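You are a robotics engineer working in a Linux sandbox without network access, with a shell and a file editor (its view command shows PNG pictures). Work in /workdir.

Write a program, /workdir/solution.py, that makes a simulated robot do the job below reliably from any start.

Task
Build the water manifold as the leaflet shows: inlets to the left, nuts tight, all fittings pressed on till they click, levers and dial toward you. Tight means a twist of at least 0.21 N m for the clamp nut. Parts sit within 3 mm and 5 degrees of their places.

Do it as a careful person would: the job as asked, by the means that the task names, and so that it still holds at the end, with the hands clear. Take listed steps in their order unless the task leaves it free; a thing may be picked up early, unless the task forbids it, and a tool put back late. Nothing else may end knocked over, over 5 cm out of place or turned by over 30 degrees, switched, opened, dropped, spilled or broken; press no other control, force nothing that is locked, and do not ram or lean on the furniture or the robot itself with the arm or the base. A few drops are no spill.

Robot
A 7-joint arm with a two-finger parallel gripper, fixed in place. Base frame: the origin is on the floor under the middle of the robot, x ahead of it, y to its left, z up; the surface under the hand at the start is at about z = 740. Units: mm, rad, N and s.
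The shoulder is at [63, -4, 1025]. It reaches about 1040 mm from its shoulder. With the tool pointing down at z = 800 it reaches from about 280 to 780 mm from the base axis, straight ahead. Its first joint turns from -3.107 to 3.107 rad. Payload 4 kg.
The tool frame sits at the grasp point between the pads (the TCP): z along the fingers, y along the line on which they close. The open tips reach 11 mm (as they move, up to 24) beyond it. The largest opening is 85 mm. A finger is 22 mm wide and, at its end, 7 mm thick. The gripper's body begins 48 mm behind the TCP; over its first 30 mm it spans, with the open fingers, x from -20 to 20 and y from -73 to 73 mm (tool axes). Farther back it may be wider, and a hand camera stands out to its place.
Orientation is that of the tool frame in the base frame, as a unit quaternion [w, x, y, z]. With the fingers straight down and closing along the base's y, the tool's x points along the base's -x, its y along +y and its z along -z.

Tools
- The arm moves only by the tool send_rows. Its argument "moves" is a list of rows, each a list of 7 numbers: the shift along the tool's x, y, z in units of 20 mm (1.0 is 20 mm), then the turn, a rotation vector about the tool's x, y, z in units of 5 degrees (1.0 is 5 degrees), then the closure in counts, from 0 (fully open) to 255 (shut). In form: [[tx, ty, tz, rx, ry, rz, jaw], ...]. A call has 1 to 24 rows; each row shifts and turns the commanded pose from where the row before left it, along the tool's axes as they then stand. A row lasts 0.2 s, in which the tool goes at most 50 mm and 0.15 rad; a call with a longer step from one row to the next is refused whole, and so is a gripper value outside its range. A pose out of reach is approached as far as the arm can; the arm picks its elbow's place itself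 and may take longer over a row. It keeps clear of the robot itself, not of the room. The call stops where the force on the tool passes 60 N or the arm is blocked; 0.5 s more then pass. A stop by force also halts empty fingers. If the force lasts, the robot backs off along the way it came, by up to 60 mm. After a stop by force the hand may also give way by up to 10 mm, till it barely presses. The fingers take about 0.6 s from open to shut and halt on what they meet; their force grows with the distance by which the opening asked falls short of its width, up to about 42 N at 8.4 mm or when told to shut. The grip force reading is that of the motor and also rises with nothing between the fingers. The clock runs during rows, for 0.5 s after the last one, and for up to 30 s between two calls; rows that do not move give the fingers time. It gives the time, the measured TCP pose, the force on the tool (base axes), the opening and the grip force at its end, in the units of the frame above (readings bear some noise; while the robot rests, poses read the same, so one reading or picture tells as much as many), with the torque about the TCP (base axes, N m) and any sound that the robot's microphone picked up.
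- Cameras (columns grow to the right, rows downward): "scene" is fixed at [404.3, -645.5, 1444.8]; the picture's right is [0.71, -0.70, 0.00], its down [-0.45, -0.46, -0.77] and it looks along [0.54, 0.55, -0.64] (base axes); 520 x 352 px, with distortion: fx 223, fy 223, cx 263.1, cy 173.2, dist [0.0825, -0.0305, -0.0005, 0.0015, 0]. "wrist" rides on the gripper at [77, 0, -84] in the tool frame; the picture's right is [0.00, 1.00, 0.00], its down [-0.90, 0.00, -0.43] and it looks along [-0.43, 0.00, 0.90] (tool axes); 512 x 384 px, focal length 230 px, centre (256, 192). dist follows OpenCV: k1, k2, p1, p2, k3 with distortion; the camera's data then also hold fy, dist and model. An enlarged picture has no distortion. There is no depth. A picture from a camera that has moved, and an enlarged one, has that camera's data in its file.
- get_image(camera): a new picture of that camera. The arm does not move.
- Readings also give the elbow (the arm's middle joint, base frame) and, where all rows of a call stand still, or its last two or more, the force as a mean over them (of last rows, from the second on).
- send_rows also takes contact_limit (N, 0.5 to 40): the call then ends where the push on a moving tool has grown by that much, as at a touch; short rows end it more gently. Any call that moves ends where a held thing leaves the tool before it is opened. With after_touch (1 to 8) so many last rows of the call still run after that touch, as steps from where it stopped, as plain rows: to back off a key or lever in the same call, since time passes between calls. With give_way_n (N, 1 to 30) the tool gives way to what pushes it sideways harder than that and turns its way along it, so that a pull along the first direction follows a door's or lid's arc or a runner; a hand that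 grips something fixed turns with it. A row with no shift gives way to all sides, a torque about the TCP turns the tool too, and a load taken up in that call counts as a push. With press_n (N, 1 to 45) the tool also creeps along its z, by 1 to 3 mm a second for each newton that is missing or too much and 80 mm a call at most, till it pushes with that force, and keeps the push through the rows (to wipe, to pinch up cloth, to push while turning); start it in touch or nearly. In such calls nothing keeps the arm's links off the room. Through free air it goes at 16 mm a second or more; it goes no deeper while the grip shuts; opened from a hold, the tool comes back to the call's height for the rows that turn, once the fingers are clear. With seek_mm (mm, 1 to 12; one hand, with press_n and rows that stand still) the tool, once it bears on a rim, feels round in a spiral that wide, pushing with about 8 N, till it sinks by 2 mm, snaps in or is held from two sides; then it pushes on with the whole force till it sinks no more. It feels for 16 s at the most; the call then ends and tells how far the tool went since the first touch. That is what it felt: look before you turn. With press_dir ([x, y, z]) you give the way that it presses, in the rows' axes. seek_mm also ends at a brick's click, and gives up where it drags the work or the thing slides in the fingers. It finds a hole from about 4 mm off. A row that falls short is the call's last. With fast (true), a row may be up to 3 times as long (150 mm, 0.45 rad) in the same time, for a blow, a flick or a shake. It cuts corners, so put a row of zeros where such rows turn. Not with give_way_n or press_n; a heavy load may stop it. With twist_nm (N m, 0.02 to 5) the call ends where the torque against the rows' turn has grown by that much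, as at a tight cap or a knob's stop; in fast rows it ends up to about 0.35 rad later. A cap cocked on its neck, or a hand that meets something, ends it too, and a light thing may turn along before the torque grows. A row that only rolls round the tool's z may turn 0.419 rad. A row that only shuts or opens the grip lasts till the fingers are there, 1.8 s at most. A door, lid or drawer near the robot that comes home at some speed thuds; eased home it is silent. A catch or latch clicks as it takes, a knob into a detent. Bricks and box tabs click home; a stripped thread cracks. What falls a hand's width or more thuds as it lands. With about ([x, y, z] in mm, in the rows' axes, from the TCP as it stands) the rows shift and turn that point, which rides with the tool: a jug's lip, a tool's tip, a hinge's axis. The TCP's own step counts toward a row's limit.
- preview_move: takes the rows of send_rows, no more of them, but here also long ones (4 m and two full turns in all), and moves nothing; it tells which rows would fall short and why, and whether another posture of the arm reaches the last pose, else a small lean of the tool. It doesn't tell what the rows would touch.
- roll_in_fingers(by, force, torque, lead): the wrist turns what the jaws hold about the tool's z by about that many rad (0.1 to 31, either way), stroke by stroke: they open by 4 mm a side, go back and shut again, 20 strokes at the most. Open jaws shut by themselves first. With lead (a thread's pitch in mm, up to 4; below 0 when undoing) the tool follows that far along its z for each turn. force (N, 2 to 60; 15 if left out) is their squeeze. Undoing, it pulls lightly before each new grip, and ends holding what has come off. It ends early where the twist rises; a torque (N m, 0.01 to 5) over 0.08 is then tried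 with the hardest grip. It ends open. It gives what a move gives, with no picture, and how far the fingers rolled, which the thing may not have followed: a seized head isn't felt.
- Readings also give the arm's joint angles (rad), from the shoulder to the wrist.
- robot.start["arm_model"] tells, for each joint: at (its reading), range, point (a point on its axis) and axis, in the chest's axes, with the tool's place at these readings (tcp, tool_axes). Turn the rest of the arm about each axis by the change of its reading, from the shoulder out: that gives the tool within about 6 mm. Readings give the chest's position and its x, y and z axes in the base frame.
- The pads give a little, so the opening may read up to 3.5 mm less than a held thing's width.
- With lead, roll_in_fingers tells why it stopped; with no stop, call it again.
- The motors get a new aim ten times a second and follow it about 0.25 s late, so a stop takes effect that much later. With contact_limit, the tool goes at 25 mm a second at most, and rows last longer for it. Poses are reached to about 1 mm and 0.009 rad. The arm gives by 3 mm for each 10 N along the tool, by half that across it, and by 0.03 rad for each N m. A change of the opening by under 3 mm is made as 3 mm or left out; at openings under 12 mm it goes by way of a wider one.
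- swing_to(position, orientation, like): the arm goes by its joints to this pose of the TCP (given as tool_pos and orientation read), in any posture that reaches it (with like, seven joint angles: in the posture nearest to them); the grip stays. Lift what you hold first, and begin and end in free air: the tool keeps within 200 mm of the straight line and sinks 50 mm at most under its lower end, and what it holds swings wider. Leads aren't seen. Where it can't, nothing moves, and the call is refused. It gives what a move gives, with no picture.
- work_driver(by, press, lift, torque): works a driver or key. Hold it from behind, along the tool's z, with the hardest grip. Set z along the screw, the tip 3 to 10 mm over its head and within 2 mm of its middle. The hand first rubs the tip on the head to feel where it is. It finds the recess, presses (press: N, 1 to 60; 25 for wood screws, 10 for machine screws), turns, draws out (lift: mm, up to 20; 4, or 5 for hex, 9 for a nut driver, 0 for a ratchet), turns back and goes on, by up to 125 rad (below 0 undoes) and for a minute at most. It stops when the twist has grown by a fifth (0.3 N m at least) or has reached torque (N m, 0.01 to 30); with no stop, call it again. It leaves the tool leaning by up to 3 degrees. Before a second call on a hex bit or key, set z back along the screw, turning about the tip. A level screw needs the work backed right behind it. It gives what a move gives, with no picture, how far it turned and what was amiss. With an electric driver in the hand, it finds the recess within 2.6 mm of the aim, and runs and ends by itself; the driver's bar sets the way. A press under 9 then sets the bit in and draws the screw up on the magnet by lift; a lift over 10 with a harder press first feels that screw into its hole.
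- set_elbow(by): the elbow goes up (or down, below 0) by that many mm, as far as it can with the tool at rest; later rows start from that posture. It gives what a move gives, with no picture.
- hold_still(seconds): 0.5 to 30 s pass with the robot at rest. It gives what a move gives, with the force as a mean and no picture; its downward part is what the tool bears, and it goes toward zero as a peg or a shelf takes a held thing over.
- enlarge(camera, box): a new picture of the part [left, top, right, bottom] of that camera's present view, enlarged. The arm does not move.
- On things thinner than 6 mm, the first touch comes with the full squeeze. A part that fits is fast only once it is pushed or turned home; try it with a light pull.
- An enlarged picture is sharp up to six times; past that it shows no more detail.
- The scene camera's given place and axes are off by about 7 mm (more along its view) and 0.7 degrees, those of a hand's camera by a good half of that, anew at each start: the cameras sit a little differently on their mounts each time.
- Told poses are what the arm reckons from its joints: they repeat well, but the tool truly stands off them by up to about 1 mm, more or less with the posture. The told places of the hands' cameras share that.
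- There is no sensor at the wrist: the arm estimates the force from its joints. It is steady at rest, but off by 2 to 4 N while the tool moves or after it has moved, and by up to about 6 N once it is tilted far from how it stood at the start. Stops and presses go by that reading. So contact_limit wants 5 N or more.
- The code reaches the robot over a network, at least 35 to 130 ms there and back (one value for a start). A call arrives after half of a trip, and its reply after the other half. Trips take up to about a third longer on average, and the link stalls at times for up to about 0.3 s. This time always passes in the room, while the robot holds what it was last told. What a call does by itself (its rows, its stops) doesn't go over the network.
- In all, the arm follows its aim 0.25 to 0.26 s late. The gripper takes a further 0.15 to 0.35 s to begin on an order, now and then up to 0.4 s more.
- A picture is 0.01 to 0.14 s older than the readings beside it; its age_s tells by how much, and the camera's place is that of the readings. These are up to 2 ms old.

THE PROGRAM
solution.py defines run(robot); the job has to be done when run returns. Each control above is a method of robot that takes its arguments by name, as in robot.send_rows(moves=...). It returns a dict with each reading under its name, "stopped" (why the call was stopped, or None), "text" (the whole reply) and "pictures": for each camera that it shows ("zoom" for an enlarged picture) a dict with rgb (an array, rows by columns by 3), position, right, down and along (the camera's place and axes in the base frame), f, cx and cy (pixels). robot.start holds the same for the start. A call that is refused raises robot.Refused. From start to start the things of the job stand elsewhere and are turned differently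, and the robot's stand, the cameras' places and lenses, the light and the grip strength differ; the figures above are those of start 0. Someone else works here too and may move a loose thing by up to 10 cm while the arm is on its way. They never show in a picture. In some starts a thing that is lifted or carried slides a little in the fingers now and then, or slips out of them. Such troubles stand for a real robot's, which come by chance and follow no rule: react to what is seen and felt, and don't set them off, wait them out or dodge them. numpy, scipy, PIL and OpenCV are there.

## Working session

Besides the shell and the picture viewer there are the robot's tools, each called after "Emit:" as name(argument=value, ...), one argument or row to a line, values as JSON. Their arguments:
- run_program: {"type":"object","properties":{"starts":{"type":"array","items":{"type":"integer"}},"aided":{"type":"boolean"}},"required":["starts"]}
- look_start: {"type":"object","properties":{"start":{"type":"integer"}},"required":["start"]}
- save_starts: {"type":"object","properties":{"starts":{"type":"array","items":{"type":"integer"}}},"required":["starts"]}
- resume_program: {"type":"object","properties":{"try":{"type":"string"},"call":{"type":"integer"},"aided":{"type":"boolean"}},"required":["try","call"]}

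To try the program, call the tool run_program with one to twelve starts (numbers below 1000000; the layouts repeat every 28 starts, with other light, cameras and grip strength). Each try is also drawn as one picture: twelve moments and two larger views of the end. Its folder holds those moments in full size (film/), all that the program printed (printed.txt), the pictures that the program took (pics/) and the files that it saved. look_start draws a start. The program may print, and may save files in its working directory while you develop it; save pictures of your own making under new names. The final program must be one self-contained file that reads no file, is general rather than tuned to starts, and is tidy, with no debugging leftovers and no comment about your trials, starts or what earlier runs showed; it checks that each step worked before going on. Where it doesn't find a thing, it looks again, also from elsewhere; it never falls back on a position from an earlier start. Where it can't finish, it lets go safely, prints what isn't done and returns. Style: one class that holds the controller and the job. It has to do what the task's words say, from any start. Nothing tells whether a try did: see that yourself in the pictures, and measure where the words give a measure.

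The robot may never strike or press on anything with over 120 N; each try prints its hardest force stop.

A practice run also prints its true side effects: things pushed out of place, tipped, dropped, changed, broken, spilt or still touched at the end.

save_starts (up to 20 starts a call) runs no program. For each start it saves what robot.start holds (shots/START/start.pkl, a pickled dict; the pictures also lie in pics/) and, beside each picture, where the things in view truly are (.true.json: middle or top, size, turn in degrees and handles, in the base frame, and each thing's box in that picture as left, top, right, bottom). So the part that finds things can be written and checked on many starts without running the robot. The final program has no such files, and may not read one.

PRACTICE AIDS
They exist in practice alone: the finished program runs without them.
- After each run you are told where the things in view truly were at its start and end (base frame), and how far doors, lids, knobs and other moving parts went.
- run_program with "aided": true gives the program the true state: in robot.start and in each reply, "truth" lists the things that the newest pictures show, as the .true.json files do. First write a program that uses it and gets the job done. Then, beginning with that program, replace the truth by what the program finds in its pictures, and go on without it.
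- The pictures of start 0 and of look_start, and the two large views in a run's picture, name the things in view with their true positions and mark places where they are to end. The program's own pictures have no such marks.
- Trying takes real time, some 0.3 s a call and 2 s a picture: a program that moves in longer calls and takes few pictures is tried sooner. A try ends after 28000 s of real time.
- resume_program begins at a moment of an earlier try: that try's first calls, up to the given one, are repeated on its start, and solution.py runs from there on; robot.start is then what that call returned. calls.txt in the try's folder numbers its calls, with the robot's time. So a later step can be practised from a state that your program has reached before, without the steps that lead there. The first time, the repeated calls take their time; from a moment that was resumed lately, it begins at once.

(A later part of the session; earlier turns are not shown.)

```bash
cd /workdir && wc -l dev/*.py && cat dev/main.py
```

```text
    11 dev/acc.py
    67 dev/arm.py
    78 dev/base.py
    25 dev/d1.py
    63 dev/d2.py
    15 dev/d3.py
    43 dev/devlog.py
    42 dev/dims.py
    15 dev/e1.py
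    33 dev/e2.py
     9 dev/e3.py
    20 dev/e4.py
    25 dev/e5.py
     8 dev/ed.py
    43 dev/exp.py
   170 dev/find.py
   117 dev/find_old.py
   258 dev/geo.py
    30 dev/lay.py
   902 dev/main.py
    13 dev/mont.py
   213 dev/parts.py
    26 dev/replay.py
    35 dev/t1.py
     9 dev/t2.py
    32 dev/t3.py
    32 dev/tri.py
    38 dev/why.py
  2372 total


# ---------------------------------------------------------------- the controller and the job

HOVER = 100.0           # how far back along its fingers the hand stands to look at a thing
NUT_TORQUE = 0.35       # N m
THREAD_LEAD = 1.25
SURVEYS = (dict(azimuths=(15, -15, -45, 45, 75), radius=570), dict(azimuths=(90, 60, 30, 0, -30, -60), radius=500))
SURVEY_HEIGHT = 1110.0
EASY, BEARABLE = 8.0, 14.0      # burdens of a pose of the hand

# How far a fit may change a pose: shift, turn, and roll about the thing's own axis.
RESTING = (5, 5, 0.01, 0.01, 0.01, 10, 0.01)
LYING = (5, 5, 0.3, 1, 1, 10, 10)
LEANING = (20, 20, 0.01, 0.01, 4, 6, 0.01)
SEATED = (2, 2, 0.01, 0.01, 0.01, 0.5, 0.01)
IN_HAND = (0.5, 0.3, 0.5, 0.3, 0.5, 0.5)
SLID = (3, 0.5, 4, 1, 8, 1)
ON_SPIGOT = (0.3, 0.3, 4, 0.3, 0.3, 10, 0.01)


class ManifoldBuilder:
    """Finds the parts with the wrist camera and builds the manifold step by step.

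    InterruptedError means that a move or a check went wrong and the step is to be tried again;
    RuntimeError means that the job cannot go on.
    """

    def __init__(self, robot):
        self.robot = robot
        self.arm = arm_of(robot.start)
        self.axis = self.arm.points[0, :2]
        self.mount = np.eye(4)          # the camera's true pose in its told pose
        self.tints, self.plain = [], None
        self.table = 740.0
        self.things = []
        self.top = self.room = None     # the sides of the known table top and of the room known to be free
        self.lost = []                  # where things were last before they went astray
        self.used = []                  # where things were set down in the present step
        self.blocked = []               # poses that the hand did not get to in the present step
        self.held = self.hold = self.grasp = None
        self.jaw = 0.0
        self.clicked = False
        self.read(robot.start)

    # ------------------------------------------------------------ moving

    def read(self, reply):
        self.pose = pose_of(reply["tool_pos"], reply["orientation"])
        self.force, self.joints = np.array(reply["force"]), np.array(reply["joint angles"])
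        self.opening, self.still = reply["opening"], False
        self.clicked |= any(line.startswith("heard") and ("snap" in line or "click" in line)
                            for line in reply["text"].splitlines())

    def call(self, control, **arguments):
        reply = getattr(self.robot, control)(**arguments)
        if "tool_pos" in reply:
            self.read(reply)
        DEV.call(self, control, arguments, reply)  #D
        if self.held is not None and self.opening < self.hold.width - 5:
            dropped, self.held = self.held, None
            LOG("DROP", dropped.kind.name, self.pose[:3, 3])  #D
            self.lose(dropped, self.pose[:3, 3])
            raise InterruptedError
        return reply

    def rows_to(self, poses, stride):
        rows, last = [], self.pose
        for pose in poses:
            offset, rotation, axes = pose[:3, 3] - last[:3, 3], untwist(inverse(last) @ pose)[3:], last[:3, :3]
            count = int(max(np.linalg.norm(offset) / stride, np.linalg.norm(rotation) / 8)) + 1
            for _ in range(count):
                rows.append([*(offset @ axes / count / 20), *(rotation / count / 5), self.jaw])
                axes = axes @ turn(rotation, 1 / count)[:3, :3]
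            last = pose
        return rows + [[0] * 6 + [self.jaw]]

    def send(self, rows, **options):
        """Tells whether all rows ran."""
        rows = np.array(rows, float).tolist()
        return all(self.call("send_rows", moves=rows[first:first + 24], **options)["stopped"] is None
                   for first in range(0, len(rows), 24))

    def off(self, pose):
        """How far the hand is from a pose, a degree counting as a millimetre."""
        return np.linalg.norm(untwist(inverse(self.pose) @ pose))

    def move(self, *poses, stride=35, within=np.inf):
        """Goes straight through the poses, and corrects till it is near enough to the last."""
        for attempt in range(4):
            if not self.send(self.rows_to(poses[-1:] if attempt else poses, stride)):
                raise InterruptedError
            if self.off(poses[-1]) < within:
                break

    def touch(self, pose, limit=7, stride=3):
        """Creeps to a pose, or till it meets something."""
        self.send(self.rows_to([pose], stride), contact_limit=limit)

    def nudge(self, offset):
        self.send(self.rows_to([shift(*offset) @ self.pose], 40))

    def relax(self, rest, keep=0.0):
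        """Rises till the hand hardly presses."""
        for _ in range(4):
            excess = self.force[2] - rest[2] - keep
            if excess < 3:
                break
            self.nudge((0, 0, excess / 3))

    def set_jaw(self, opening):
        jaw = float(np.clip(3 * (85 - opening), 0, 255))
        if jaw != self.jaw:
            self.jaw = jaw
            self.send([[0] * 6 + [jaw]])

    def raised(self, pose, height, radius=np.inf):
        """A reachable pose at least so high over the table and at most so far out."""
        out = np.r_[pose[:2, 3] - self.axis, 0]
        lifted = shift(0, 0, max(0, self.table + height - pose[2, 3])) @ pose
        inward = max(0, np.linalg.norm(out) - radius)
        for extra in sorted(range(-160, 300, 20), key=abs):
            moved = shift(*(-(inward + extra) * unit(out))) @ lifted
            if joints_for(self.arm, moved) is not None:
                return moved
        return None

    def path(self, goal, height, radius):
        first, last = self.raised(self.pose, height, radius), self.raised(goal, height, radius)
        if first is None or last is None:
            return None
        begin, end = joints_for(self.arm, first), joints_for(self.arm, last)
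        count = int(max(np.abs(end - begin).max() / 0.1, np.linalg.norm(last[:3, 3] - first[:3, 3]) / 30)) + 1
        swing = [forward(self.arm, joints)[0] for joints in np.linspace(begin, end, count + 1)[1:-1]]
        return between(self.pose, first) + swing + [last] + between(last, goal)

    def travel(self, goal):
        """Goes to a pose by the lowest way that keeps clear of everything."""
        width = int(self.opening) + 1
        form = hand_form(width, width)

        def room(pose):
            bodies = [(form, pose)] + ([(self.held.kind.form, pose @ self.grasp)] if self.held else [])
            lowest = min(apply(at, body.corners)[:, 2].min() for body, at in bodies)
            return min((lowest - self.table) / 3, *(self.gap(body, at, [self.held]) for body, at in bodies))

        wanted = min(20, room(self.pose) - 2, room(goal) - 2)
        for least, radius, height in product((wanted, min(wanted, 3)), (np.inf, 480), (0, 130, 190, 260, 370)):
            path = self.path(goal, height, radius)
            if path is not None and all(room(pose) >= least for pose in path):
                self.move(*path, stride=48)
                if abs(self.joints[2]) > 0.55 or self.off(goal) > 6:
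                    LOG("elbow", self.off(goal), self.joints)  #D
                    self.call("set_elbow", by=150)
                    LOG("elbow", self.off(goal), self.joints)  #D
                    self.move(goal)
                if self.off(goal) > 6:
                    break
                return
        LOG("NOPATH", wanted, goal[:3, 3])  #D
        raise InterruptedError

    def rise(self, azimuth):
        """Goes up to the height of the survey and takes on the posture that the plans count on."""
        goal = turn(Z, azimuth) @ hand_at((SURVEYS[0]["radius"], 0, SURVEY_HEIGHT + 10), 0, 25)
        self.move(shift(0, 0, SURVEY_HEIGHT + 10 - self.pose[2, 3]) @ self.pose)
        orientation = np.roll(Rotation.from_matrix(goal[:3, :3]).as_quat(), 1)
        self.call("swing_to", position=goal[:3, 3].tolist(), orientation=orientation.tolist(),
                  like=joints_for(self.arm, goal).tolist())

    # ------------------------------------------------------------ looking

    def photograph(self, box=None):
        """A picture from the wrist, or an enlarged part of the last one, with the fingers masked off."""
        if box is None:
            picture = self.call("get_image", camera="wrist")["pictures"]["wrist"]
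            pixels = picture["rgb"][::4, ::4].reshape(-1, 3).astype(float)
            light = pixels.mean(1)
            lit = light > 0.45 * np.percentile(light, 80)
            if self.pose[2, 3] > SURVEY_HEIGHT - 20:
                self.tints.append(np.median(pixels[lit] / light[lit, None], 0))
            grey = np.median(self.tints, 0) * np.median(light[lit])
        else:
            left, top, right, bottom = box = [int(side) for side in box]
            picture = self.call("enlarge", camera="wrist", box=box)["pictures"]["zoom"]
            grey = self.plain.grey * picture["rgb"].mean() / self.plain.rgb[top:bottom, left:right].mean()
        rgb, told = picture["rgb"], shift(*picture["position"])
        told[:3, :3] = Rotation.from_matrix(np.array([picture["right"], picture["down"], picture["along"]]).T).as_matrix()
        view = Record(rgb=rgb, grey=grey, tones=tones_of(rgb, grey), f=picture["f"], size=np.array(rgb.shape[1::-1]),
                      centre=np.array([picture["cx"], picture["cy"]]) - 0.5, told=told, pose=told @ self.mount)
        clear, width = np.ones(rgb.shape[:2], np.uint8), int(self.opening)
        for _, corners in hand_form(width, width).solids[4:]:
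            marks = project(view, apply(inverse(view.pose) @ self.pose, np.maximum(corners, (-99, -99, -92))))
            cv2.fillConvexPoly(clear, cv2.convexHull(np.clip(marks, -3e3, 3e3).astype(np.int32)), 0)
        border = 5 if self.held else int(view.f / 25) | 1
        view.clear = cv2.erode(clear, np.ones((border, border)), borderValue=0)
        if box is None:
            self.plain, self.still = view, True
        return view

    def look_at(self, kind, *poses):
        """A picture and, of a small thing, an enlarged one that shows it at the given poses."""
        plain = self.photograph()
        if kind.form.radius > 150:
            return [plain]
        marks = np.vstack([project(plain, apply(inverse(plain.pose) @ pose, kind.form.corners)) for pose in poses])
        scale = np.clip(np.max((np.ptp(marks, axis=0) + 36) / plain.size), 0.25, 0.9)
        size = np.round(scale * plain.size / (4, 3)).min() * np.array((4, 3))
        corner = np.clip(np.round((marks.min(0) + marks.max(0) - size) / 2), 0, plain.size - size)
        return [plain, self.photograph([*corner, *(corner + size)])]

    def overview(self):
        plain = self.photograph()
        width, height = plain.size
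        return [plain] + [self.photograph((width / 4, top, 3 * width / 4, top + height / 2)) for top in (0, 0.44 * height)]

    def survey(self, azimuths, radius):
        self.set_jaw(85)
        views = []
        for azimuth in azimuths:
            self.travel(turn(Z, azimuth) @ hand_at((radius, 0, SURVEY_HEIGHT), 0, 25))
            views += self.overview()
        return views

    def hiders(self, view, form, pose, skip):
        """The things that may stand between a camera and a shape, with their poses in the camera."""
        eye, middle, found = view.pose[:3, 3], apply(pose, form.middle), []
        lowest = apply(pose, form.corners)[:, 2].min()
        for other in self.things:
            at = self.pose @ self.grasp if other is self.held else other.pose
            corners = apply(at, other.kind.form.corners)
            aside = np.linalg.norm(np.cross(apply(at, other.kind.form.middle) - eye, unit(middle - eye)))
            if other is not skip and aside < form.radius + other.kind.form.radius and corners[:, 2].max() > lowest:
                found.append((other.kind.form, inverse(view.pose) @ at))
        return found

    def fit(self, kind, pose, views, spread=None, reaches=(5, 3, 1.5, 1), skip=None, frame=None):
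        """Moves a pose, along the axes of a frame, till the shape lies on the pictures. Also gives how well it does."""
        spread = spread or (RESTING if upright(pose) else LYING)
        frame = shift(*apply(pose, kind.form.middle * Z)) if frame is None else frame
        inner = inverse(frame) @ pose

        def moved(values):
            return frame @ twist(values[:6]) @ inner @ turn(Z, values[6])

        sights = [(kind.form, view, lambda values, back=inverse(view.pose): back @ moved(values),
                   self.hiders(view, kind.form, pose, skip)) for view in views]
        values, found = align(sights, np.zeros(7), spread, reaches)
        DEV.fit(self, kind, moved(values), views, values, found)  #D
        return moved(values), found

    @staticmethod
    def share_shown(view, kind, pose):
        return shown(view, apply(inverse(view.pose) @ pose, kind.cloud[::5])).mean()

    def locate(self, kind, pose, views, skip=None):
        """Fits a thing, from a rough pose, in those pictures of a survey that show it best."""
        def worth(view):
            return self.share_shown(view, kind, pose) ** 4 * view.f / np.linalg.norm(view.pose[:3, 3] - pose[:3, 3])

        views = sorted(views, key=worth, reverse=True)
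        if kind.name == "leaflet":
            return self.fit(kind, pose, views[:4], LEANING, (14, 10, 6, 3, 2), skip, pose)
        return self.fit(kind, pose, views[:1], None, (12, 8, 5, 3, 1.5) if kind.form.radius > 150 else (5, 3, 1.5, 1), skip)

    def place(self, thing, pose):
        thing.pose, thing.cloud = pose, apply(pose, thing.kind.cloud)
        thing.low, thing.high = thing.cloud.min(0), thing.cloud.max(0)
        thing.middle = apply(pose, thing.kind.form.middle)

    def lose(self, thing, where):
        self.things = [other for other in self.things if other is not thing]
        self.lost.append(np.array(where))

    def named(self, name):
        return [thing for thing in self.things if thing.kind.name == name]

    def missing(self):
        return [kind for kind in KINDS.values() if len(self.named(kind.name)) < kind.count]

    def candidates(self, chart, kind, views, upset):
        """Fitted poses that a missing thing may have, with their ratings."""
        out = np.linalg.norm(chart.points[..., :2] - self.axis, axis=2)
        allowed, most = (out > 200) & (out < 980), kind.count - len(self.named(kind.name)) + 5
        if kind.keys:
            guesses = search(chart, kind, kind.usual, self.table, allowed, most)
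< truncated lines 316-621 >
...       raise RuntimeError(f"no {step.kind.name} can be taken from where it lies")
        return plan

    # ------------------------------------------------------------ handling

    def pick(self, thing, hold):
        self.set_jaw(hold.opening)
        self.move(hold.hand @ shift(0, 0, -45), within=0.6)
        self.touch(hold.hand, limit=8, stride=5)
        if self.off(hold.hand) < 4:
            self.touch(hold.hand, limit=8)
        if self.off(hold.hand) > 3:
            LOG("BLOCKED", untwist(inverse(hold.hand) @ self.pose))  #D
            self.blocked.append(hold.hand)
            raise InterruptedError
        self.set_jaw(0)
        LOG("pick", thing.kind.name, self.opening, untwist(inverse(hold.hand) @ self.pose))  #D
        if not -3.5 < self.opening - hold.width < 3.5:
            self.set_jaw(hold.opening)
            raise InterruptedError
        grasp = inverse(self.pose) @ thing.pose
        centre = apply(grasp, hold.centre)
        if thing.kind.long:
            across = max([*grasp[:3, :2].T, *-grasp[:3, :2].T], key=lambda axis: axis[1])
            grasp = shift(*centre) @ turn(np.cross(across, Y), np.degrees(1)) @ shift(*-centre) @ grasp
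        self.held, self.hold, self.grasp = thing, hold, shift(0, -centre[1], 0) @ grasp
        lifted = shift(0, 0, 25) @ self.pose
        height = lifted[2, 3] - self.table + 70
        self.move(lifted, stride=12)
        self.move(self.raised(lifted, height))

    def let_go(self, opening):
        """Opens the fingers and backs off to where the camera sees the thing."""
        thing, self.held = self.held, None
        self.place(thing, self.pose @ self.grasp)
        self.set_jaw(opening)
        self.move(self.pose @ shift(0, 0, -25), stride=12)
        self.move(self.pose @ shift(0, 0, 25 - HOVER))

    def put_down(self, spot):
        thing = self.held
        self.used.append(spot[:3, 3])
        self.travel(shift(0, 0, 80) @ spot @ inverse(self.grasp))
        self.measure_grasp(self.look_at(thing.kind, self.pose @ self.grasp)[-1:])
        hand = spot @ inverse(self.grasp)
        if self.burden(hand, self.hold.width, self.hold.opening, thing) == np.inf:
            raise InterruptedError
        self.move(shift(0, 0, 30) @ hand, within=1.0)
        rest = self.force
        self.touch(shift(0, 0, 4) @ hand, limit=6, stride=5)
        if self.off(hand) > 7:
            raise InterruptedError
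        self.touch(shift(0, 0, -0.7) @ hand, limit=6, stride=1.5)
        LOG("down", untwist(self.pose @ inverse(hand))[3:], self.pose[:3, 3] - hand[:3, 3], self.force - rest)  #D
        self.relax(rest)
        self.let_go(self.hold.opening)
        self.place(thing, spot)

    def put_aside(self):
        """Sets what the hand holds down on a free spot, in whichever way it can."""
        thing = self.held
        spots = list(islice(self.spots(thing, thing.middle), 20))
        for rest in self.rests_of(thing.kind, thing.pose):
            for spot in self.set_downs(thing, self.grasp, self.hold, rest, spots):
                return self.put_down(spot)
        self.put_down(thing.pose)

    def rake(self, plan):
        self.set_jaw(plan.hold.opening)
        self.move(plan.hold.hand @ shift(0, 0, -45), within=0.6)
        self.touch(plan.hold.hand, limit=8, stride=5)
        self.touch(plan.hold.hand, limit=8)
        if self.off(plan.hold.hand) > 3:
            raise InterruptedError
        start = self.pose
        for part in np.linspace(0, 1, int(np.linalg.norm(plan.pull) / 30) + 2)[1:]:
            self.touch(shift(*(part * plan.pull)) @ plan.hold.hand, limit=15, stride=5)
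        drawn = self.pose[:3, 3] - start[:3, 3] - plan.pull
        self.place(plan.thing, shift(*drawn[:2]) @ plan.end)
        self.move(shift(*(-4 * unit(plan.pull) + 20 * Z)) @ self.pose, stride=12)
        self.move(self.pose @ shift(0, 0, 20 - HOVER))

    def aim(self, step, seat):
        """Measures the held part and what takes it in the same pictures. Gives the hand's pose with the part home."""
        base, thing = self.named(step.base)[0], self.held
        views = self.look_at(thing.kind, self.pose @ self.grasp, base.pose @ seat)
        self.measure_grasp(views[-1:])
        pose, found = self.fit(base.kind, base.pose, views, SEATED, (3, 1.5, 1), base,
                               shift(*apply(base.pose, seat[:3, 3])))
        LOG("aim", step.kind.name, (pose @ seat)[:3, 3], (pose @ seat - base.pose @ seat)[:3, 3], found)  #D
        hand = (pose if found > 0.4 and thing.kind.form.radius < 150 else base.pose) @ seat @ inverse(self.grasp)
        if hand[2, 2] > -0.98 or self.burden(hand, self.hold.width, round(self.hold.width + 8), thing) == np.inf:
            raise InterruptedError
        return hand

    def wiggle(self, reach):
        """Presses lightly and circles, so that what rests on a rim finds its way in."""
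        angles = np.linspace(0, 4 * np.pi, 24)
        radii = reach * np.minimum(1, np.minimum(0.4 * angles, 2 * angles[::-1]))
        way = np.zeros((24, 7))
        way[:, [0, 1, 5]] = radii[:, None] * np.c_[np.cos(angles) / 20, np.sin(angles) / 20, np.sin(1.5 * angles) / 15]
        self.send(np.diff(way, axis=0) + self.jaw * np.eye(7)[6], press_n=9)

    def enter(self, step, seat):
        """Lowers the held part into or onto its seat till it meets resistance.

        Gives the hand's pose with the part home, and the force reading from before the touch."""
        hand = self.named(step.base)[0].pose @ seat @ inverse(self.grasp)
        self.travel(shift(0, 0, step.entry + 60) @ hand)
        fitting = step.base != "board"
        needed = 2.0 if fitting or step.kind.name == "nut" else step.entry - 3.0
        for dx, dy in ((0, 0), (0, 0), (-1, 0), (0, 1), (0, -1), (1, 0), (-1, 1), (1, -1), (-1, -1), (1, 1)):
            self.move(shift(0, 0, step.entry + (55 if fitting else 12)) @ hand, stride=20, within=1.0)
            hand = self.aim(step, seat) @ shift(dx, dy)
            self.move(shift(0, 0, step.entry + 9) @ hand, stride=15, within=1.0)
            self.move(shift(0, 0, step.entry + 3) @ hand, stride=10, within=0.3)
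            rest = self.force
            self.touch(shift(0, 0, -2.5) @ hand, limit=12 if fitting else 7, stride=2)
            for reach in () if fitting else (1.5, 2.5, 3.5):
                if self.pose[2, 3] > hand[2, 3] + step.entry - needed:
                    LOG("wiggle", reach, hand[2, 3] + step.entry - self.pose[2, 3], untwist(inverse(hand) @ self.pose))  #D
                    self.wiggle(reach)
            depth = hand[2, 3] + step.entry - self.pose[2, 3]
            LOG("enter", step.kind.name, (dx, dy), depth, step.entry, self.pose[:2, 3] - hand[:2, 3], self.force - rest)  #D
            if depth > needed:
                return hand, rest
            self.move(shift(0, 0, depth + 6) @ self.pose, stride=8)
        raise InterruptedError

    def press(self, hand, rest, pivot, loads):
        """Pushes a fitting on, ever harder, and rocks it about its socket, till it clicks."""
        for most in loads:
            for _ in range(20):
                load = self.force - rest
                if self.clicked or load[2] > most:
                    break
                if self.pose[2, 3] < hand[2, 3] - 5:
                    return
                self.nudge((*(0.7 * (hand[:2, 3] - self.pose[:2, 3]) + 0.2 * load[:2]), -2.5))
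            for axis, degrees in ((3, 2), (4, 2), (5, 4)):
                LOG("press", most, axis, self.pose[2, 3] - hand[2, 3], self.force - rest, self.clicked)  #D
                if self.clicked:
                    return
                sway = np.outer((1, 1, 0, -1, -1, -1, -1, 0, 1, 1, 0), np.eye(6)[axis] * degrees / 10)
                self.send(np.c_[sway, np.full(len(sway), self.jaw)], about=[0, 0, float(pivot)])

    def push_on(self, hand, rest):
        """Presses the held fitting home and lets it go."""
        thing, opening = self.held, round(self.hold.width + 8)
        home = hand @ self.grasp
        by_friction = thing.kind.name == "cap"
        self.press(hand, rest, self.grasp[2, 3] - 6, (24,) if by_friction else (26, 34, 42, 48))
        self.relax(rest)
        if not self.clicked and not by_friction:
            self.move(shift(0, 0, SOCKET_DEPTH + 30) @ hand, stride=4)
            raise InterruptedError
        self.let_go(opening)
        if not self.clicked:
            height = thing.kind.form.corners[:, 2].max()
            hand = hand_at(apply(home, (0, 0, height + fingertip(0))), heading(hand[:3, 0]))
            self.set_jaw(0)
            self.move(shift(0, 0, SOCKET_DEPTH + 3) @ hand, within=0.5)
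            rest = self.force
            self.touch(hand, stride=2)
            self.press(hand, rest, fingertip(0) + height - 6, (30, 40, 48))
            self.relax(rest)
            self.move(shift(0, 0, HOVER) @ hand)
        self.place(thing, home)

    def tighten(self, hand, rest):
        """Runs the held nut down its stud till it is tight."""
        self.relax(rest, keep=2)
        thing, self.held = self.held, None
        home, tight = hand @ self.grasp, False
        for _ in range(8):
            reply = self.call("roll_in_fingers", by=31, lead=THREAD_LEAD, torque=NUT_TORQUE)
            LOG("roll", self.pose[2, 3] - hand[2, 3], reply["stopped"], reply["fingers rolled"])  #D
            tight = "torque" in (reply["stopped"] or "")
            if tight:
                break
        self.jaw = float(np.clip(3 * (85 - self.opening), 0, 255))
        self.place(thing, home)
        self.move(shift(0, 0, 25) @ self.pose, stride=12)
        self.move(shift(0, 0, HOVER - 25) @ self.pose)
        return tight

    def inspect(self, thing, step, seat):
        """Looks at a part that was put in. Gives its shift and turn from its seat, or None if it isn't there."""
        base = self.named(step.base)[0]
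        views = self.look_at(thing.kind, thing.pose)
        seen, _ = self.fit(base.kind, base.pose, views, SEATED, (2, 1), base, shift(*apply(base.pose, seat[:3, 3])))
        spread = (2, 2, 2, 0.5, 0.5, 1, 0.01) if thing.kind.long else ON_SPIGOT
        turns = range(0, 60, 15) if thing.kind.name == "nut" else (0,)
        pose, found = max((self.fit(thing.kind, seen @ seat @ turn(Z, yaw), views[-1:], spread, skip=thing) for yaw in turns),
                          key=lambda fit: fit[1])
        error = inverse(seen @ seat) @ pose
        LOG("inspect", thing.kind.name, untwist(error), found)  #D
        if found < 0.4:
            return None
        self.place(thing, base.pose @ seat @ error)
        return untwist(error)

    def swivel(self, thing, by):
        """Turns a fitting on its spigot."""
        hold = next(self.holds(thing, thing.pose), None)
        if hold is not None:
            self.set_jaw(hold.opening)
            self.travel(hold.hand @ shift(0, 0, -HOVER))
            self.move(hold.hand @ shift(0, 0, -45), within=0.6)
            self.touch(hold.hand @ shift(0, 0, -1), limit=8, stride=5)
            self.set_jaw(0)
            self.move(self.pose @ turn(Z, -by))
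            self.set_jaw(hold.opening)
            self.move(self.pose @ shift(0, 0, -HOVER), stride=20)

    def put_in(self, step, seat):
        """Puts the held part in, makes it fast and checks that it sits as it should."""
        thing, self.clicked = self.held, False
        hand, rest = self.enter(step, seat)
        if step.base != "board":
            self.push_on(hand, rest)
            fast = self.clicked
        elif thing.kind.name == "nut":
            fast = self.tighten(hand, rest)
        else:
            self.relax(rest)
            self.let_go(round(self.hold.width + 8))
            fast = None
        thing.loose = not fast
        error = self.inspect(thing, step, seat)
        for _ in range(3):
            if fast and thing.kind.period == 360 and error is not None and abs(error[5]) > 2.2:
                self.swivel(thing, -error[5])
                error = self.inspect(thing, step, seat)
        if fast is None and error is not None and np.abs(error[:3]).max() < 2.8 and np.abs(error[3:]).max() < 3:
            thing.loose = False
            self.place(thing, self.named(step.base)[0].pose @ seat @ twist(error * (1, 1, 0, 0, 0, 1)))
        return not thing.loose

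    def advance(self, step):
        """Does the next thing toward a step. Tells whether the step is done."""
        for _ in range(6):
            self.seek(step.kind)
            plan = self.plan(step)
            hover = plan.hold.hand @ shift(0, 0, -HOVER)
            DEV.plan(self, plan)  #D
            if self.still and plan.thing.seen is self.plain and self.off(hover) < 15:
                break
            if self.off(hover) > 10:
                self.set_jaw(max(self.opening, plan.hold.opening))
                self.travel(hover)
            self.watch(plan.thing)
        else:
            raise InterruptedError
        if plan.seat is None and plan.spot is None:
            self.rake(plan)
            return False
        self.pick(plan.thing, plan.hold)
        if plan.seat is None:
            self.put_down(plan.spot)
            return False
        return self.put_in(step, plan.seat)

    def back_away(self):
        """Gets the hand out from among the things after a move went wrong."""
        if self.pose[2, 3] < self.table + 150:
            way = shift(0, 0, 60) @ self.pose if self.held else self.pose @ shift(0, 0, -70)
            with suppress(InterruptedError):
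                self.move(way, stride=15)

    def do_step(self, step):
        self.used, self.blocked = [], []
        for _ in range(20):
            try:
                if self.held:
                    self.put_aside()
                if self.advance(step):
                    return
            except (InterruptedError, self.robot.Refused):
                DEV.trouble()  #D
                self.back_away()
        raise RuntimeError(f"the {step.kind.name} would not go in")

    def withdraw(self):
        """Sets down what the hand still holds and takes the hand clear."""
        for _ in range(3):
            try:
                if self.held:
                    self.put_aside()
                return self.travel(turn(Z, 15) @ hand_at((480, 0, SURVEY_HEIGHT), 0, 25))
            except (InterruptedError, RuntimeError, self.robot.Refused):
                self.back_away()

    def build(self):
        done = 0
        try:
            self.take_stock()
            for step in STEPS:
                DEV.step(self, done)  #D
                self.do_step(step)
                done += 1
        except (InterruptedError, RuntimeError, self.robot.Refused) as trouble:
            DEV.trouble()  #D
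            print(f"Not finished: {str(trouble) or 'the arm was stopped'}. Still to be put in:",
                  ", ".join(step.kind.name for step in STEPS[done:]))
        self.withdraw()


def run(robot):
    ManifoldBuilder(robot).build()
    DEV.end()  #D
```

```bash
cd /workdir && sed -n 310,625p dev/main.py
```

```text
                    cover(chart, kind.form.solids, pose)
        DEV.chart(self, chart)  #D

    def calibrate(self, views):
        """Learns how the camera sits on the hand from the board, seen from several sides, and feels the board's height."""
        board = self.named("board")[0]
        if board.pose[:2, 0] @ (board.pose[:2, 3] - self.axis) < 0:
            self.place(board, board.pose @ turn(Z, 180))
        centre, ahead = board.pose[:3, 3], heading(board.pose[:2, 3] - self.axis)
        views = [view for view in views if self.share_shown(view, board.kind, board.pose) > 0.6]
        for yaw, height in ((90, 200), (90, 95), (0, 130), (-90, 200), (-90, 95)):
            self.travel(hand_at(centre + height * Z, ahead + yaw))
            views.append(self.photograph())
        self.set_jaw(0)
        low = hand_at(centre + (BOARD_TOP + fingertip(0)) * Z, ahead - 90)
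        self.move(shift(0, 0, 25) @ low)
        self.touch(shift(0, 0, -25) @ low, limit=6, stride=2)
        felt = self.pose[2, 3] - low[2, 3]
        self.move(shift(0, 0, HOVER) @ low)
        self.table += felt
        for thing in self.things:
            self.place(thing, shift(0, 0, felt) @ thing.pose)

        def board_at(values):
            return board.pose @ twist([values[6], values[7], 0, 0, 0, values[8]])

        sights = [(board.kind.form, view, lambda values, told=view.told: inverse(told @ twist(values[:6])) @ board_at(values),
                   self.hiders(view, board.kind.form, board.pose, board)) for view in views]
        values, found = align(sights, np.zeros(9), (5, 5, 5, 0.6, 0.6, 0.6, 10, 10, 2), (10, 7, 4, 2.5, 1.5, 1))
        LOG("calibrate", felt, values, found, len(views))  #D
        if found < 0.4:
            raise RuntimeError("the board does not look as it should")
        self.mount = twist(values[:6])
        self.place(board, board_at(values))

    def take_stock(self):
        """Surveys the table and finds the board, the leaflet and all parts."""
        self.rise(SURVEYS[0]["azimuths"][0])
        for plan in SURVEYS:
            views = self.survey(**plan)
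            self.find(views, kinds=("board", "red bar", "blue bar", "leaflet"))
            if self.named("board") and self.named("leaflet"):
                break
        else:
            raise RuntimeError("the board or the leaflet is not to be seen")
        self.calibrate(views)
        for view in views:
            view.pose = view.told @ self.mount
        for thing in self.things[1:]:
            self.place(thing, self.locate(thing.kind, thing.pose, views, thing)[0])
        self.find(views, upset=False)
        if self.missing():
            self.find(self.survey(**SURVEYS[1]), upset=False)
        self.bound()

    def bound(self):
        """The table reaches at least as far as the things on it, and no wall stands between them and the robot."""
        corners = np.vstack([apply(thing.pose, thing.kind.form.corners) for thing in self.things])
        self.top = ConvexHull(corners[corners[:, 2] < self.table + 30, :2]).equations
        self.room = ConvexHull(np.vstack([corners[:, :2], self.axis + (0, 150), self.axis - (0, 150)])).equations

    def seek(self, kind):
        """Looks again for what has gone astray: where it was last, then all over the table."""
        while self.lost and self.missing():
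            where = self.lost.pop()
            self.set_jaw(85)
            out = np.clip(np.linalg.norm(where[:2]) - 20, 420, 640)
            self.travel(turn(Z, np.clip(heading(where), -60, 95)) @ hand_at((out, 0, SURVEY_HEIGHT), 0, 25))
            self.find(self.overview(), where, (320, 320))
        self.lost = []
        for plan in SURVEYS:
            if not any(thing.loose for thing in self.named(kind.name)):
                self.find(self.survey(**plan))
        if not any(thing.loose for thing in self.named(kind.name)):
            raise RuntimeError(f"no {kind.name} is to be found")

    def watch(self, target):
        """Checks on a thing and its neighbours before the hand goes down to it."""
        views, where = self.look_at(target.kind, target.pose), target.middle
        plain = views[0]
        for thing in [thing for thing in self.things if thing.loose]:
            if thing is target:
                pose, found = self.fit(thing.kind, thing.pose, views[-1:], skip=thing)
                thing.seen = plain
            elif np.linalg.norm(thing.middle - where) < 200 and self.share_shown(plain, thing.kind, thing.pose) > 0.9:
                pose, found = thing.pose, self.fit(thing.kind, thing.pose, [plain], reaches=(4, 2), skip=thing)[1] + 0.3
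            else:
                continue
            if found > (0.45 if thing.kind.long else 0.72):
                self.place(thing, pose)
            else:
                LOG("LOST", thing.kind.name, thing.middle, found, thing is target)  #D
                self.lose(thing, thing.middle)
        if self.lost:
            self.find(views, where, (220, 220))

    def measure_grasp(self, views):
        """Finds how the thing sits between the fingers, also where it has slid."""
        kind, pose = self.held.kind, self.pose @ self.grasp
        frame = shift(*(apply(pose, self.hold.centre) - self.pose[:3, 3])) @ self.pose
        roll = 5 if "valve" in kind.name else 0.01
        flat = np.array((1, 0.02, 1, 0.02, 1, 0.02)) if kind.form.radius > 150 else 1
        best, found = self.fit(kind, pose, views, (*np.multiply(IN_HAND, flat), roll), (3, 1.5, 1), self.held, frame)
        for drop, tilt in product((0, 5, 10), (0, 12, -12)):
            start = shift(0, 0, -drop) @ frame @ turn(Y, tilt) @ inverse(frame) @ pose
            other, share = self.fit(kind, start, views, (*np.multiply(SLID, flat), roll), (6, 4, 2, 1), self.held, frame)
            if share > found + 0.04:
                best, found = other, share
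            if found > 0.75:
                break
        LOG("grasp", kind.name, untwist(inverse(frame) @ best @ inverse(pose) @ frame), found)  #D
        self.grasp = inverse(self.pose) @ best
        return found

    # ------------------------------------------------------------ planning

    def gap(self, form, pose, skip=(), most=22.0):
        """The distance from a shape to the nearest thing."""
        corners, back = apply(pose, form.corners), inverse(pose)
        low, high, least = corners.min(0) - 2 * most, corners.max(0) + 2 * most, most
        for thing in self.things:
            if any(thing is other for other in skip) or np.any(thing.low > high) or np.any(thing.high < low):
                continue
            points = apply(back, thing.cloud)
            beyond = np.maximum(form.corners.min(0) - points, points - form.corners.max(0)).max(1)
            points = points[beyond < least + thing.kind.berth]
            if len(points):
                least = min(least, distance(form, points).min() - thing.kind.berth)
        return least

    def burden(self, hand, width, opening, thing):
        """What speaks against having the hand at a pose round a thing: infinite where it cannot be there."""
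        form, hover, postures = hand_form(width, opening), hand @ shift(0, 0, -HOVER), []
        corners = apply(hand, form.corners)
        body = corners[form.corners[:, 2] < -40, 2].min() - self.table
        outside = np.max(corners[:, :2] @ self.room[:, :2].T + self.room[:, 2])
        if body < 9 or corners[:, 2].min() < self.table - 1 or outside > 120:
            return np.inf
        for pose in (hand, hover, shift(0, 0, 25) @ hand):
            postures.append(joints_for(self.arm, pose))
            if postures[-1] is None:
                return np.inf
        gap = min(self.gap(form, hand, [thing], 15), self.gap(form, hover, [thing], 25) - 10)
        if gap < 0.5:
            return np.inf
        strain = np.maximum(np.abs(postures[0][[4, 6]]) - (1.2, 1.8), 0).sum() + max(0.4 - postures[0][5], 0) * 4
        failures = sum(np.abs(hand - other)[:3].ravel() @ np.tile((30, 30, 30, 1), 3) < 25 for other in self.blocked)
        return 5 * failures + 15 / gap + 20 / (body - 8) + 0.3 / min(map(slack, postures)) + 2 * strain + max(outside - 50, 0) / 20

    def holds(self, thing, pose, rest=None, most=BEARABLE):
        """The holds by which a thing can be put in or, given a way to rest, be set down like that; best first."""
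        cloud, queue = apply(pose, thing.kind.cloud), []
        lowest = cloud[:, 2].min() + 2.5 if cloud[:, 2].min() > self.table + 5 else self.table + 1.5
        for index, hold in enumerate(holds_of(thing.kind, pose, lowest, rest is None)):
            after = hold.hand if rest is None else rest @ inverse(pose) @ hold.hand
            leans = np.degrees(np.arccos(np.clip([-hold.hand[2, 2], -after[2, 2]], -1, 1)))
            if leans[1] < (67 if after[2, 0] > 0 else 56) and abs(after[2, 1]) < 0.5:
                turning = np.degrees(np.arccos(np.clip(hold.hand[:3, 1] @ self.pose[:3, 1], -1, 1)))
                hold.cost += leans.max() / 15 + 10 * abs(after[2, 1]) + min(turning, 30) / 100
                queue.append((hold.cost, index, False, hold))
        heapq.heapify(queue)
        while queue:
            _, index, rated, hold = heapq.heappop(queue)
            if rated:
                yield hold
            elif distance(hand_form(hold.width + 3, hold.opening), apply(inverse(hold.hand), cloud)).min() > 0.2:
                burden = self.burden(hold.hand, hold.width, hold.opening, thing)
                if burden < most:
                    hold.cost += burden - 1
                    heapq.heappush(queue, (hold.cost, index, True, hold))

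    def direct(self, thing, pose, step, most=BEARABLE):
        """A plan to put a thing in straight from a pose, or None."""
        base, best = self.named(step.base)[0], None
        ahead = heading(base.pose[:2, 3] - self.axis)
        for hold in islice(self.holds(thing, pose, None, most), 24 if thing.kind.period == 360 else 3):
            if best and hold.cost + 1.5 > best.cost:
                break
            for yaw in range(0, 360, max(thing.kind.period, 30)):
                seat = step.seat @ turn(Z, yaw)
                hand = base.pose @ seat @ inverse(pose) @ hold.hand
                burden = self.burden(hand, hold.width, round(hold.width + 8), thing)
                cost = hold.cost + burden + abs(wrap(heading(hand[:3, 0]) - ahead)) / 200
                if burden < BEARABLE and (best is None or cost < best.cost):
                    best = Record(thing=thing, hold=hold, seat=seat, spot=None, cost=cost)
        return best

    def spots(self, thing, near, shun=None):
        """Free places on the table within easy reach, best first."""
        grid = np.stack(np.meshgrid(np.arange(-100, 800, 20), np.arange(-700, 800, 20)), -1).reshape(-1, 2)
        out = np.linalg.norm(grid - self.axis, axis=1)
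        inside = -np.max(grid @ self.top[:, :2].T + self.top[:, 2], axis=1)
        others = np.vstack([other.cloud[::4, :2] for other in self.things if other is not thing])
        free = cKDTree(others).query(grid)[0]
        cost = (np.linalg.norm(grid - near[:2], axis=1) / 200 + np.abs(out - 520) / 100
                + np.maximum(110 - free, 0) / 20 + np.maximum(90 - inside, 0) / 30)
        cost[(out < 330) | (out > 680) | (inside < 25) | (free < 38)] = np.inf
        for used in self.used[:-1]:
            cost += np.linalg.norm(grid - used[:2], axis=1) < 50
        if shun is not None:
            cost[np.linalg.norm(grid - shun.middle[:2], axis=1) < 170] = np.inf
        while cost.min() < np.inf:
            spot = grid[np.argmin(cost)]
            cost[np.linalg.norm(grid - spot, axis=1) < 45] = np.inf
            yield spot

    def set_downs(self, thing, grasp, hold, rest, spots):
        """Poses on the table to which the hand can bring a thing, resting in a given way."""
        middle, form = apply(rest, thing.kind.form.middle) * (1, 1, 0), thing.kind.form
        for spot in spots:
            poses = [shift(*spot, self.table) @ turn(Z, yaw) @ shift(*-middle) @ rest for yaw in range(0, 360, 30)]
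            costs = [self.burden(pose @ inverse(grasp), hold.width, hold.opening, thing) for pose in poses]
            for cost, pose in sorted(zip(costs, poses), key=lambda option: option[0]):
                on_table = np.max(apply(pose, form.corners)[:, :2] @ self.top[:, :2].T + self.top[:, 2]) < 0
                if cost < EASY and on_table and self.gap(form, pose, [thing]) > 20:
                    yield pose

    def staged(self, thing, pose, rest, useful, shun=None, ahead=False):
        """A plan to set a thing down in a useful pose, or None. A look ahead asks for more room and tries less."""
        spots = list(islice(self.spots(thing, apply(pose, thing.kind.form.middle), shun), 3 if ahead else 14))
        for hold in islice(self.holds(thing, pose, rest, EASY if ahead else BEARABLE), 2 if ahead else 4):
            spot = next(filter(useful, self.set_downs(thing, inverse(hold.hand) @ pose, hold, rest, spots)), None)
            if spot is not None:
                return Record(thing=thing, hold=hold, seat=None, spot=spot)
        return None

    def ready(self, thing, step, pose):
        """Tells whether a thing can easily be put in from a pose, be it after standing it up."""
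        if upright(pose):
            return self.direct(thing, pose, step, EASY)
        return self.staged(thing, pose, UPRIGHT, partial(self.ready, thing, step), ahead=True)

    @staticmethod
    def rests_of(kind, pose):
        """The ways in which a thing can rest, the nearest to a pose first."""
        return sorted(kind.rests, key=lambda rest: -rest[2, :3] @ pose[2, :3])

    def raking(self, thing):
        """A plan to draw a long thing that lies too far out sideways toward the robot, or None."""
        across = thing.pose[:3, np.argmin(np.ptp(thing.kind.form.corners, axis=0)[:2])]
        outward = across * np.sign(across[:2] @ (thing.middle[:2] - self.axis))
        height = thing.high[2] - self.table
        behind = np.max((thing.cloud - thing.middle) @ outward) + 6
        for pull, lean in product(range(40, 200, 30), (15, 25, 35, 45)):
            slant = np.radians(lean)
            edge = np.r_[thing.middle[:2], self.table + 2.5] + outward * (behind + height * np.tan(slant))
            hand = hand_at(edge, heading(outward), lean) @ shift(11, 0, -fingertip(40))
            moved = shift(*(-pull * outward))
            way = [shift(*(-part * outward)) for part in np.linspace(0, pull + 10, 8)]
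            if (all(self.burden(step @ hand, 40, 40, thing) < BEARABLE for step in way)
                    and all(self.gap(thing.kind.form, step @ thing.pose, [thing]) > 4 for step in way[1:])
                    and next(self.holds(thing, moved @ thing.pose, UPRIGHT, EASY), None)):
                return Record(thing=thing, hold=Record(hand=hand, opening=40), seat=None, spot=None,
                              pull=-(pull + 6) * outward, end=moved @ thing.pose)
        return None

    def plan(self, step):
        """What to do next toward a step: put a part in, stand one up, fetch one or clear the way to one."""
        parts = sorted((thing for thing in self.named(step.kind.name) if thing.loose),
                       key=lambda thing: np.linalg.norm(thing.middle - self.pose[:3, 3]))

        def options():
            for thing in parts:
                yield self.direct(thing, thing.pose, step)
            for thing in parts:
                if not upright(thing.pose):
                    yield self.staged(thing, thing.pose, UPRIGHT, partial(self.ready, thing, step))
            for thing in parts:
                for rest in self.rests_of(thing.kind, thing.pose)[:2]:
                    yield self.staged(thing, thing.pose, rest, partial(self.ready, thing, step))
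            for thing in parts:
                if thing.kind.long:
                    yield self.raking(thing)
            for thing in parts:
                others = [(np.linalg.norm(other.cloud - thing.middle, axis=1).min(), other)
                          for other in self.things if other.loose and other is not thing]
                for apart, other in sorted(others, key=lambda item: item[0]):
                    if apart < 170:
                        yield self.staged(other, other.pose, self.rests_of(other.kind, other.pose)[0], lambda pose: True, thing)

        plan = next(filter(None, options()), None)
        if plan is None:
            raise RuntimeError(f"no {step.kind.name} can be taken from where it lies")
        return plan

    # ------------------------------------------------------------ handling

    def pick(self, thing, hold):
        self.set_jaw(hold.opening)
        self.move(hold.hand @ shift(0, 0, -45), within=0.6)
        self.touch(hold.hand, limit=8, stride=5)
        if self.off(hold.hand) < 4:
            self.touch(hold.hand, limit=8)
        if self.off(hold.hand) > 3:
            LOG("BLOCKED", untwist(inverse(hold.hand) @ self.pose))  #D
            self.blocked.append(hold.hand)
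            raise InterruptedError
        self.set_jaw(0)
        LOG("pick", thing.kind.name, self.opening, untwist(inverse(hold.hand) @ self.pose))  #D
        if not -3.5 < self.opening - hold.width < 3.5:
            self.set_jaw(hold.opening)
            raise InterruptedError
        grasp = inverse(self.pose) @ thing.pose
        centre = apply(grasp, hold.centre)
        if thing.kind.long:
            across = max([*grasp[:3, :2].T, *-grasp[:3, :2].T], key=lambda axis: axis[1])
            grasp = shift(*centre) @ turn(np.cross(across, Y), np.degrees(1)) @ shift(*-centre) @ grasp
        self.held, self.hold, self.grasp = thing, hold, shift(0, -centre[1], 0) @ grasp
        lifted = shift(0, 0, 25) @ self.pose
        height = lifted[2, 3] - self.table + 70
        self.move(lifted, stride=12)
        self.move(self.raised(lifted, height))

    def let_go(self, opening):
        """Opens the fingers and backs off to where the camera sees the thing."""
        thing, self.held = self.held, None
```

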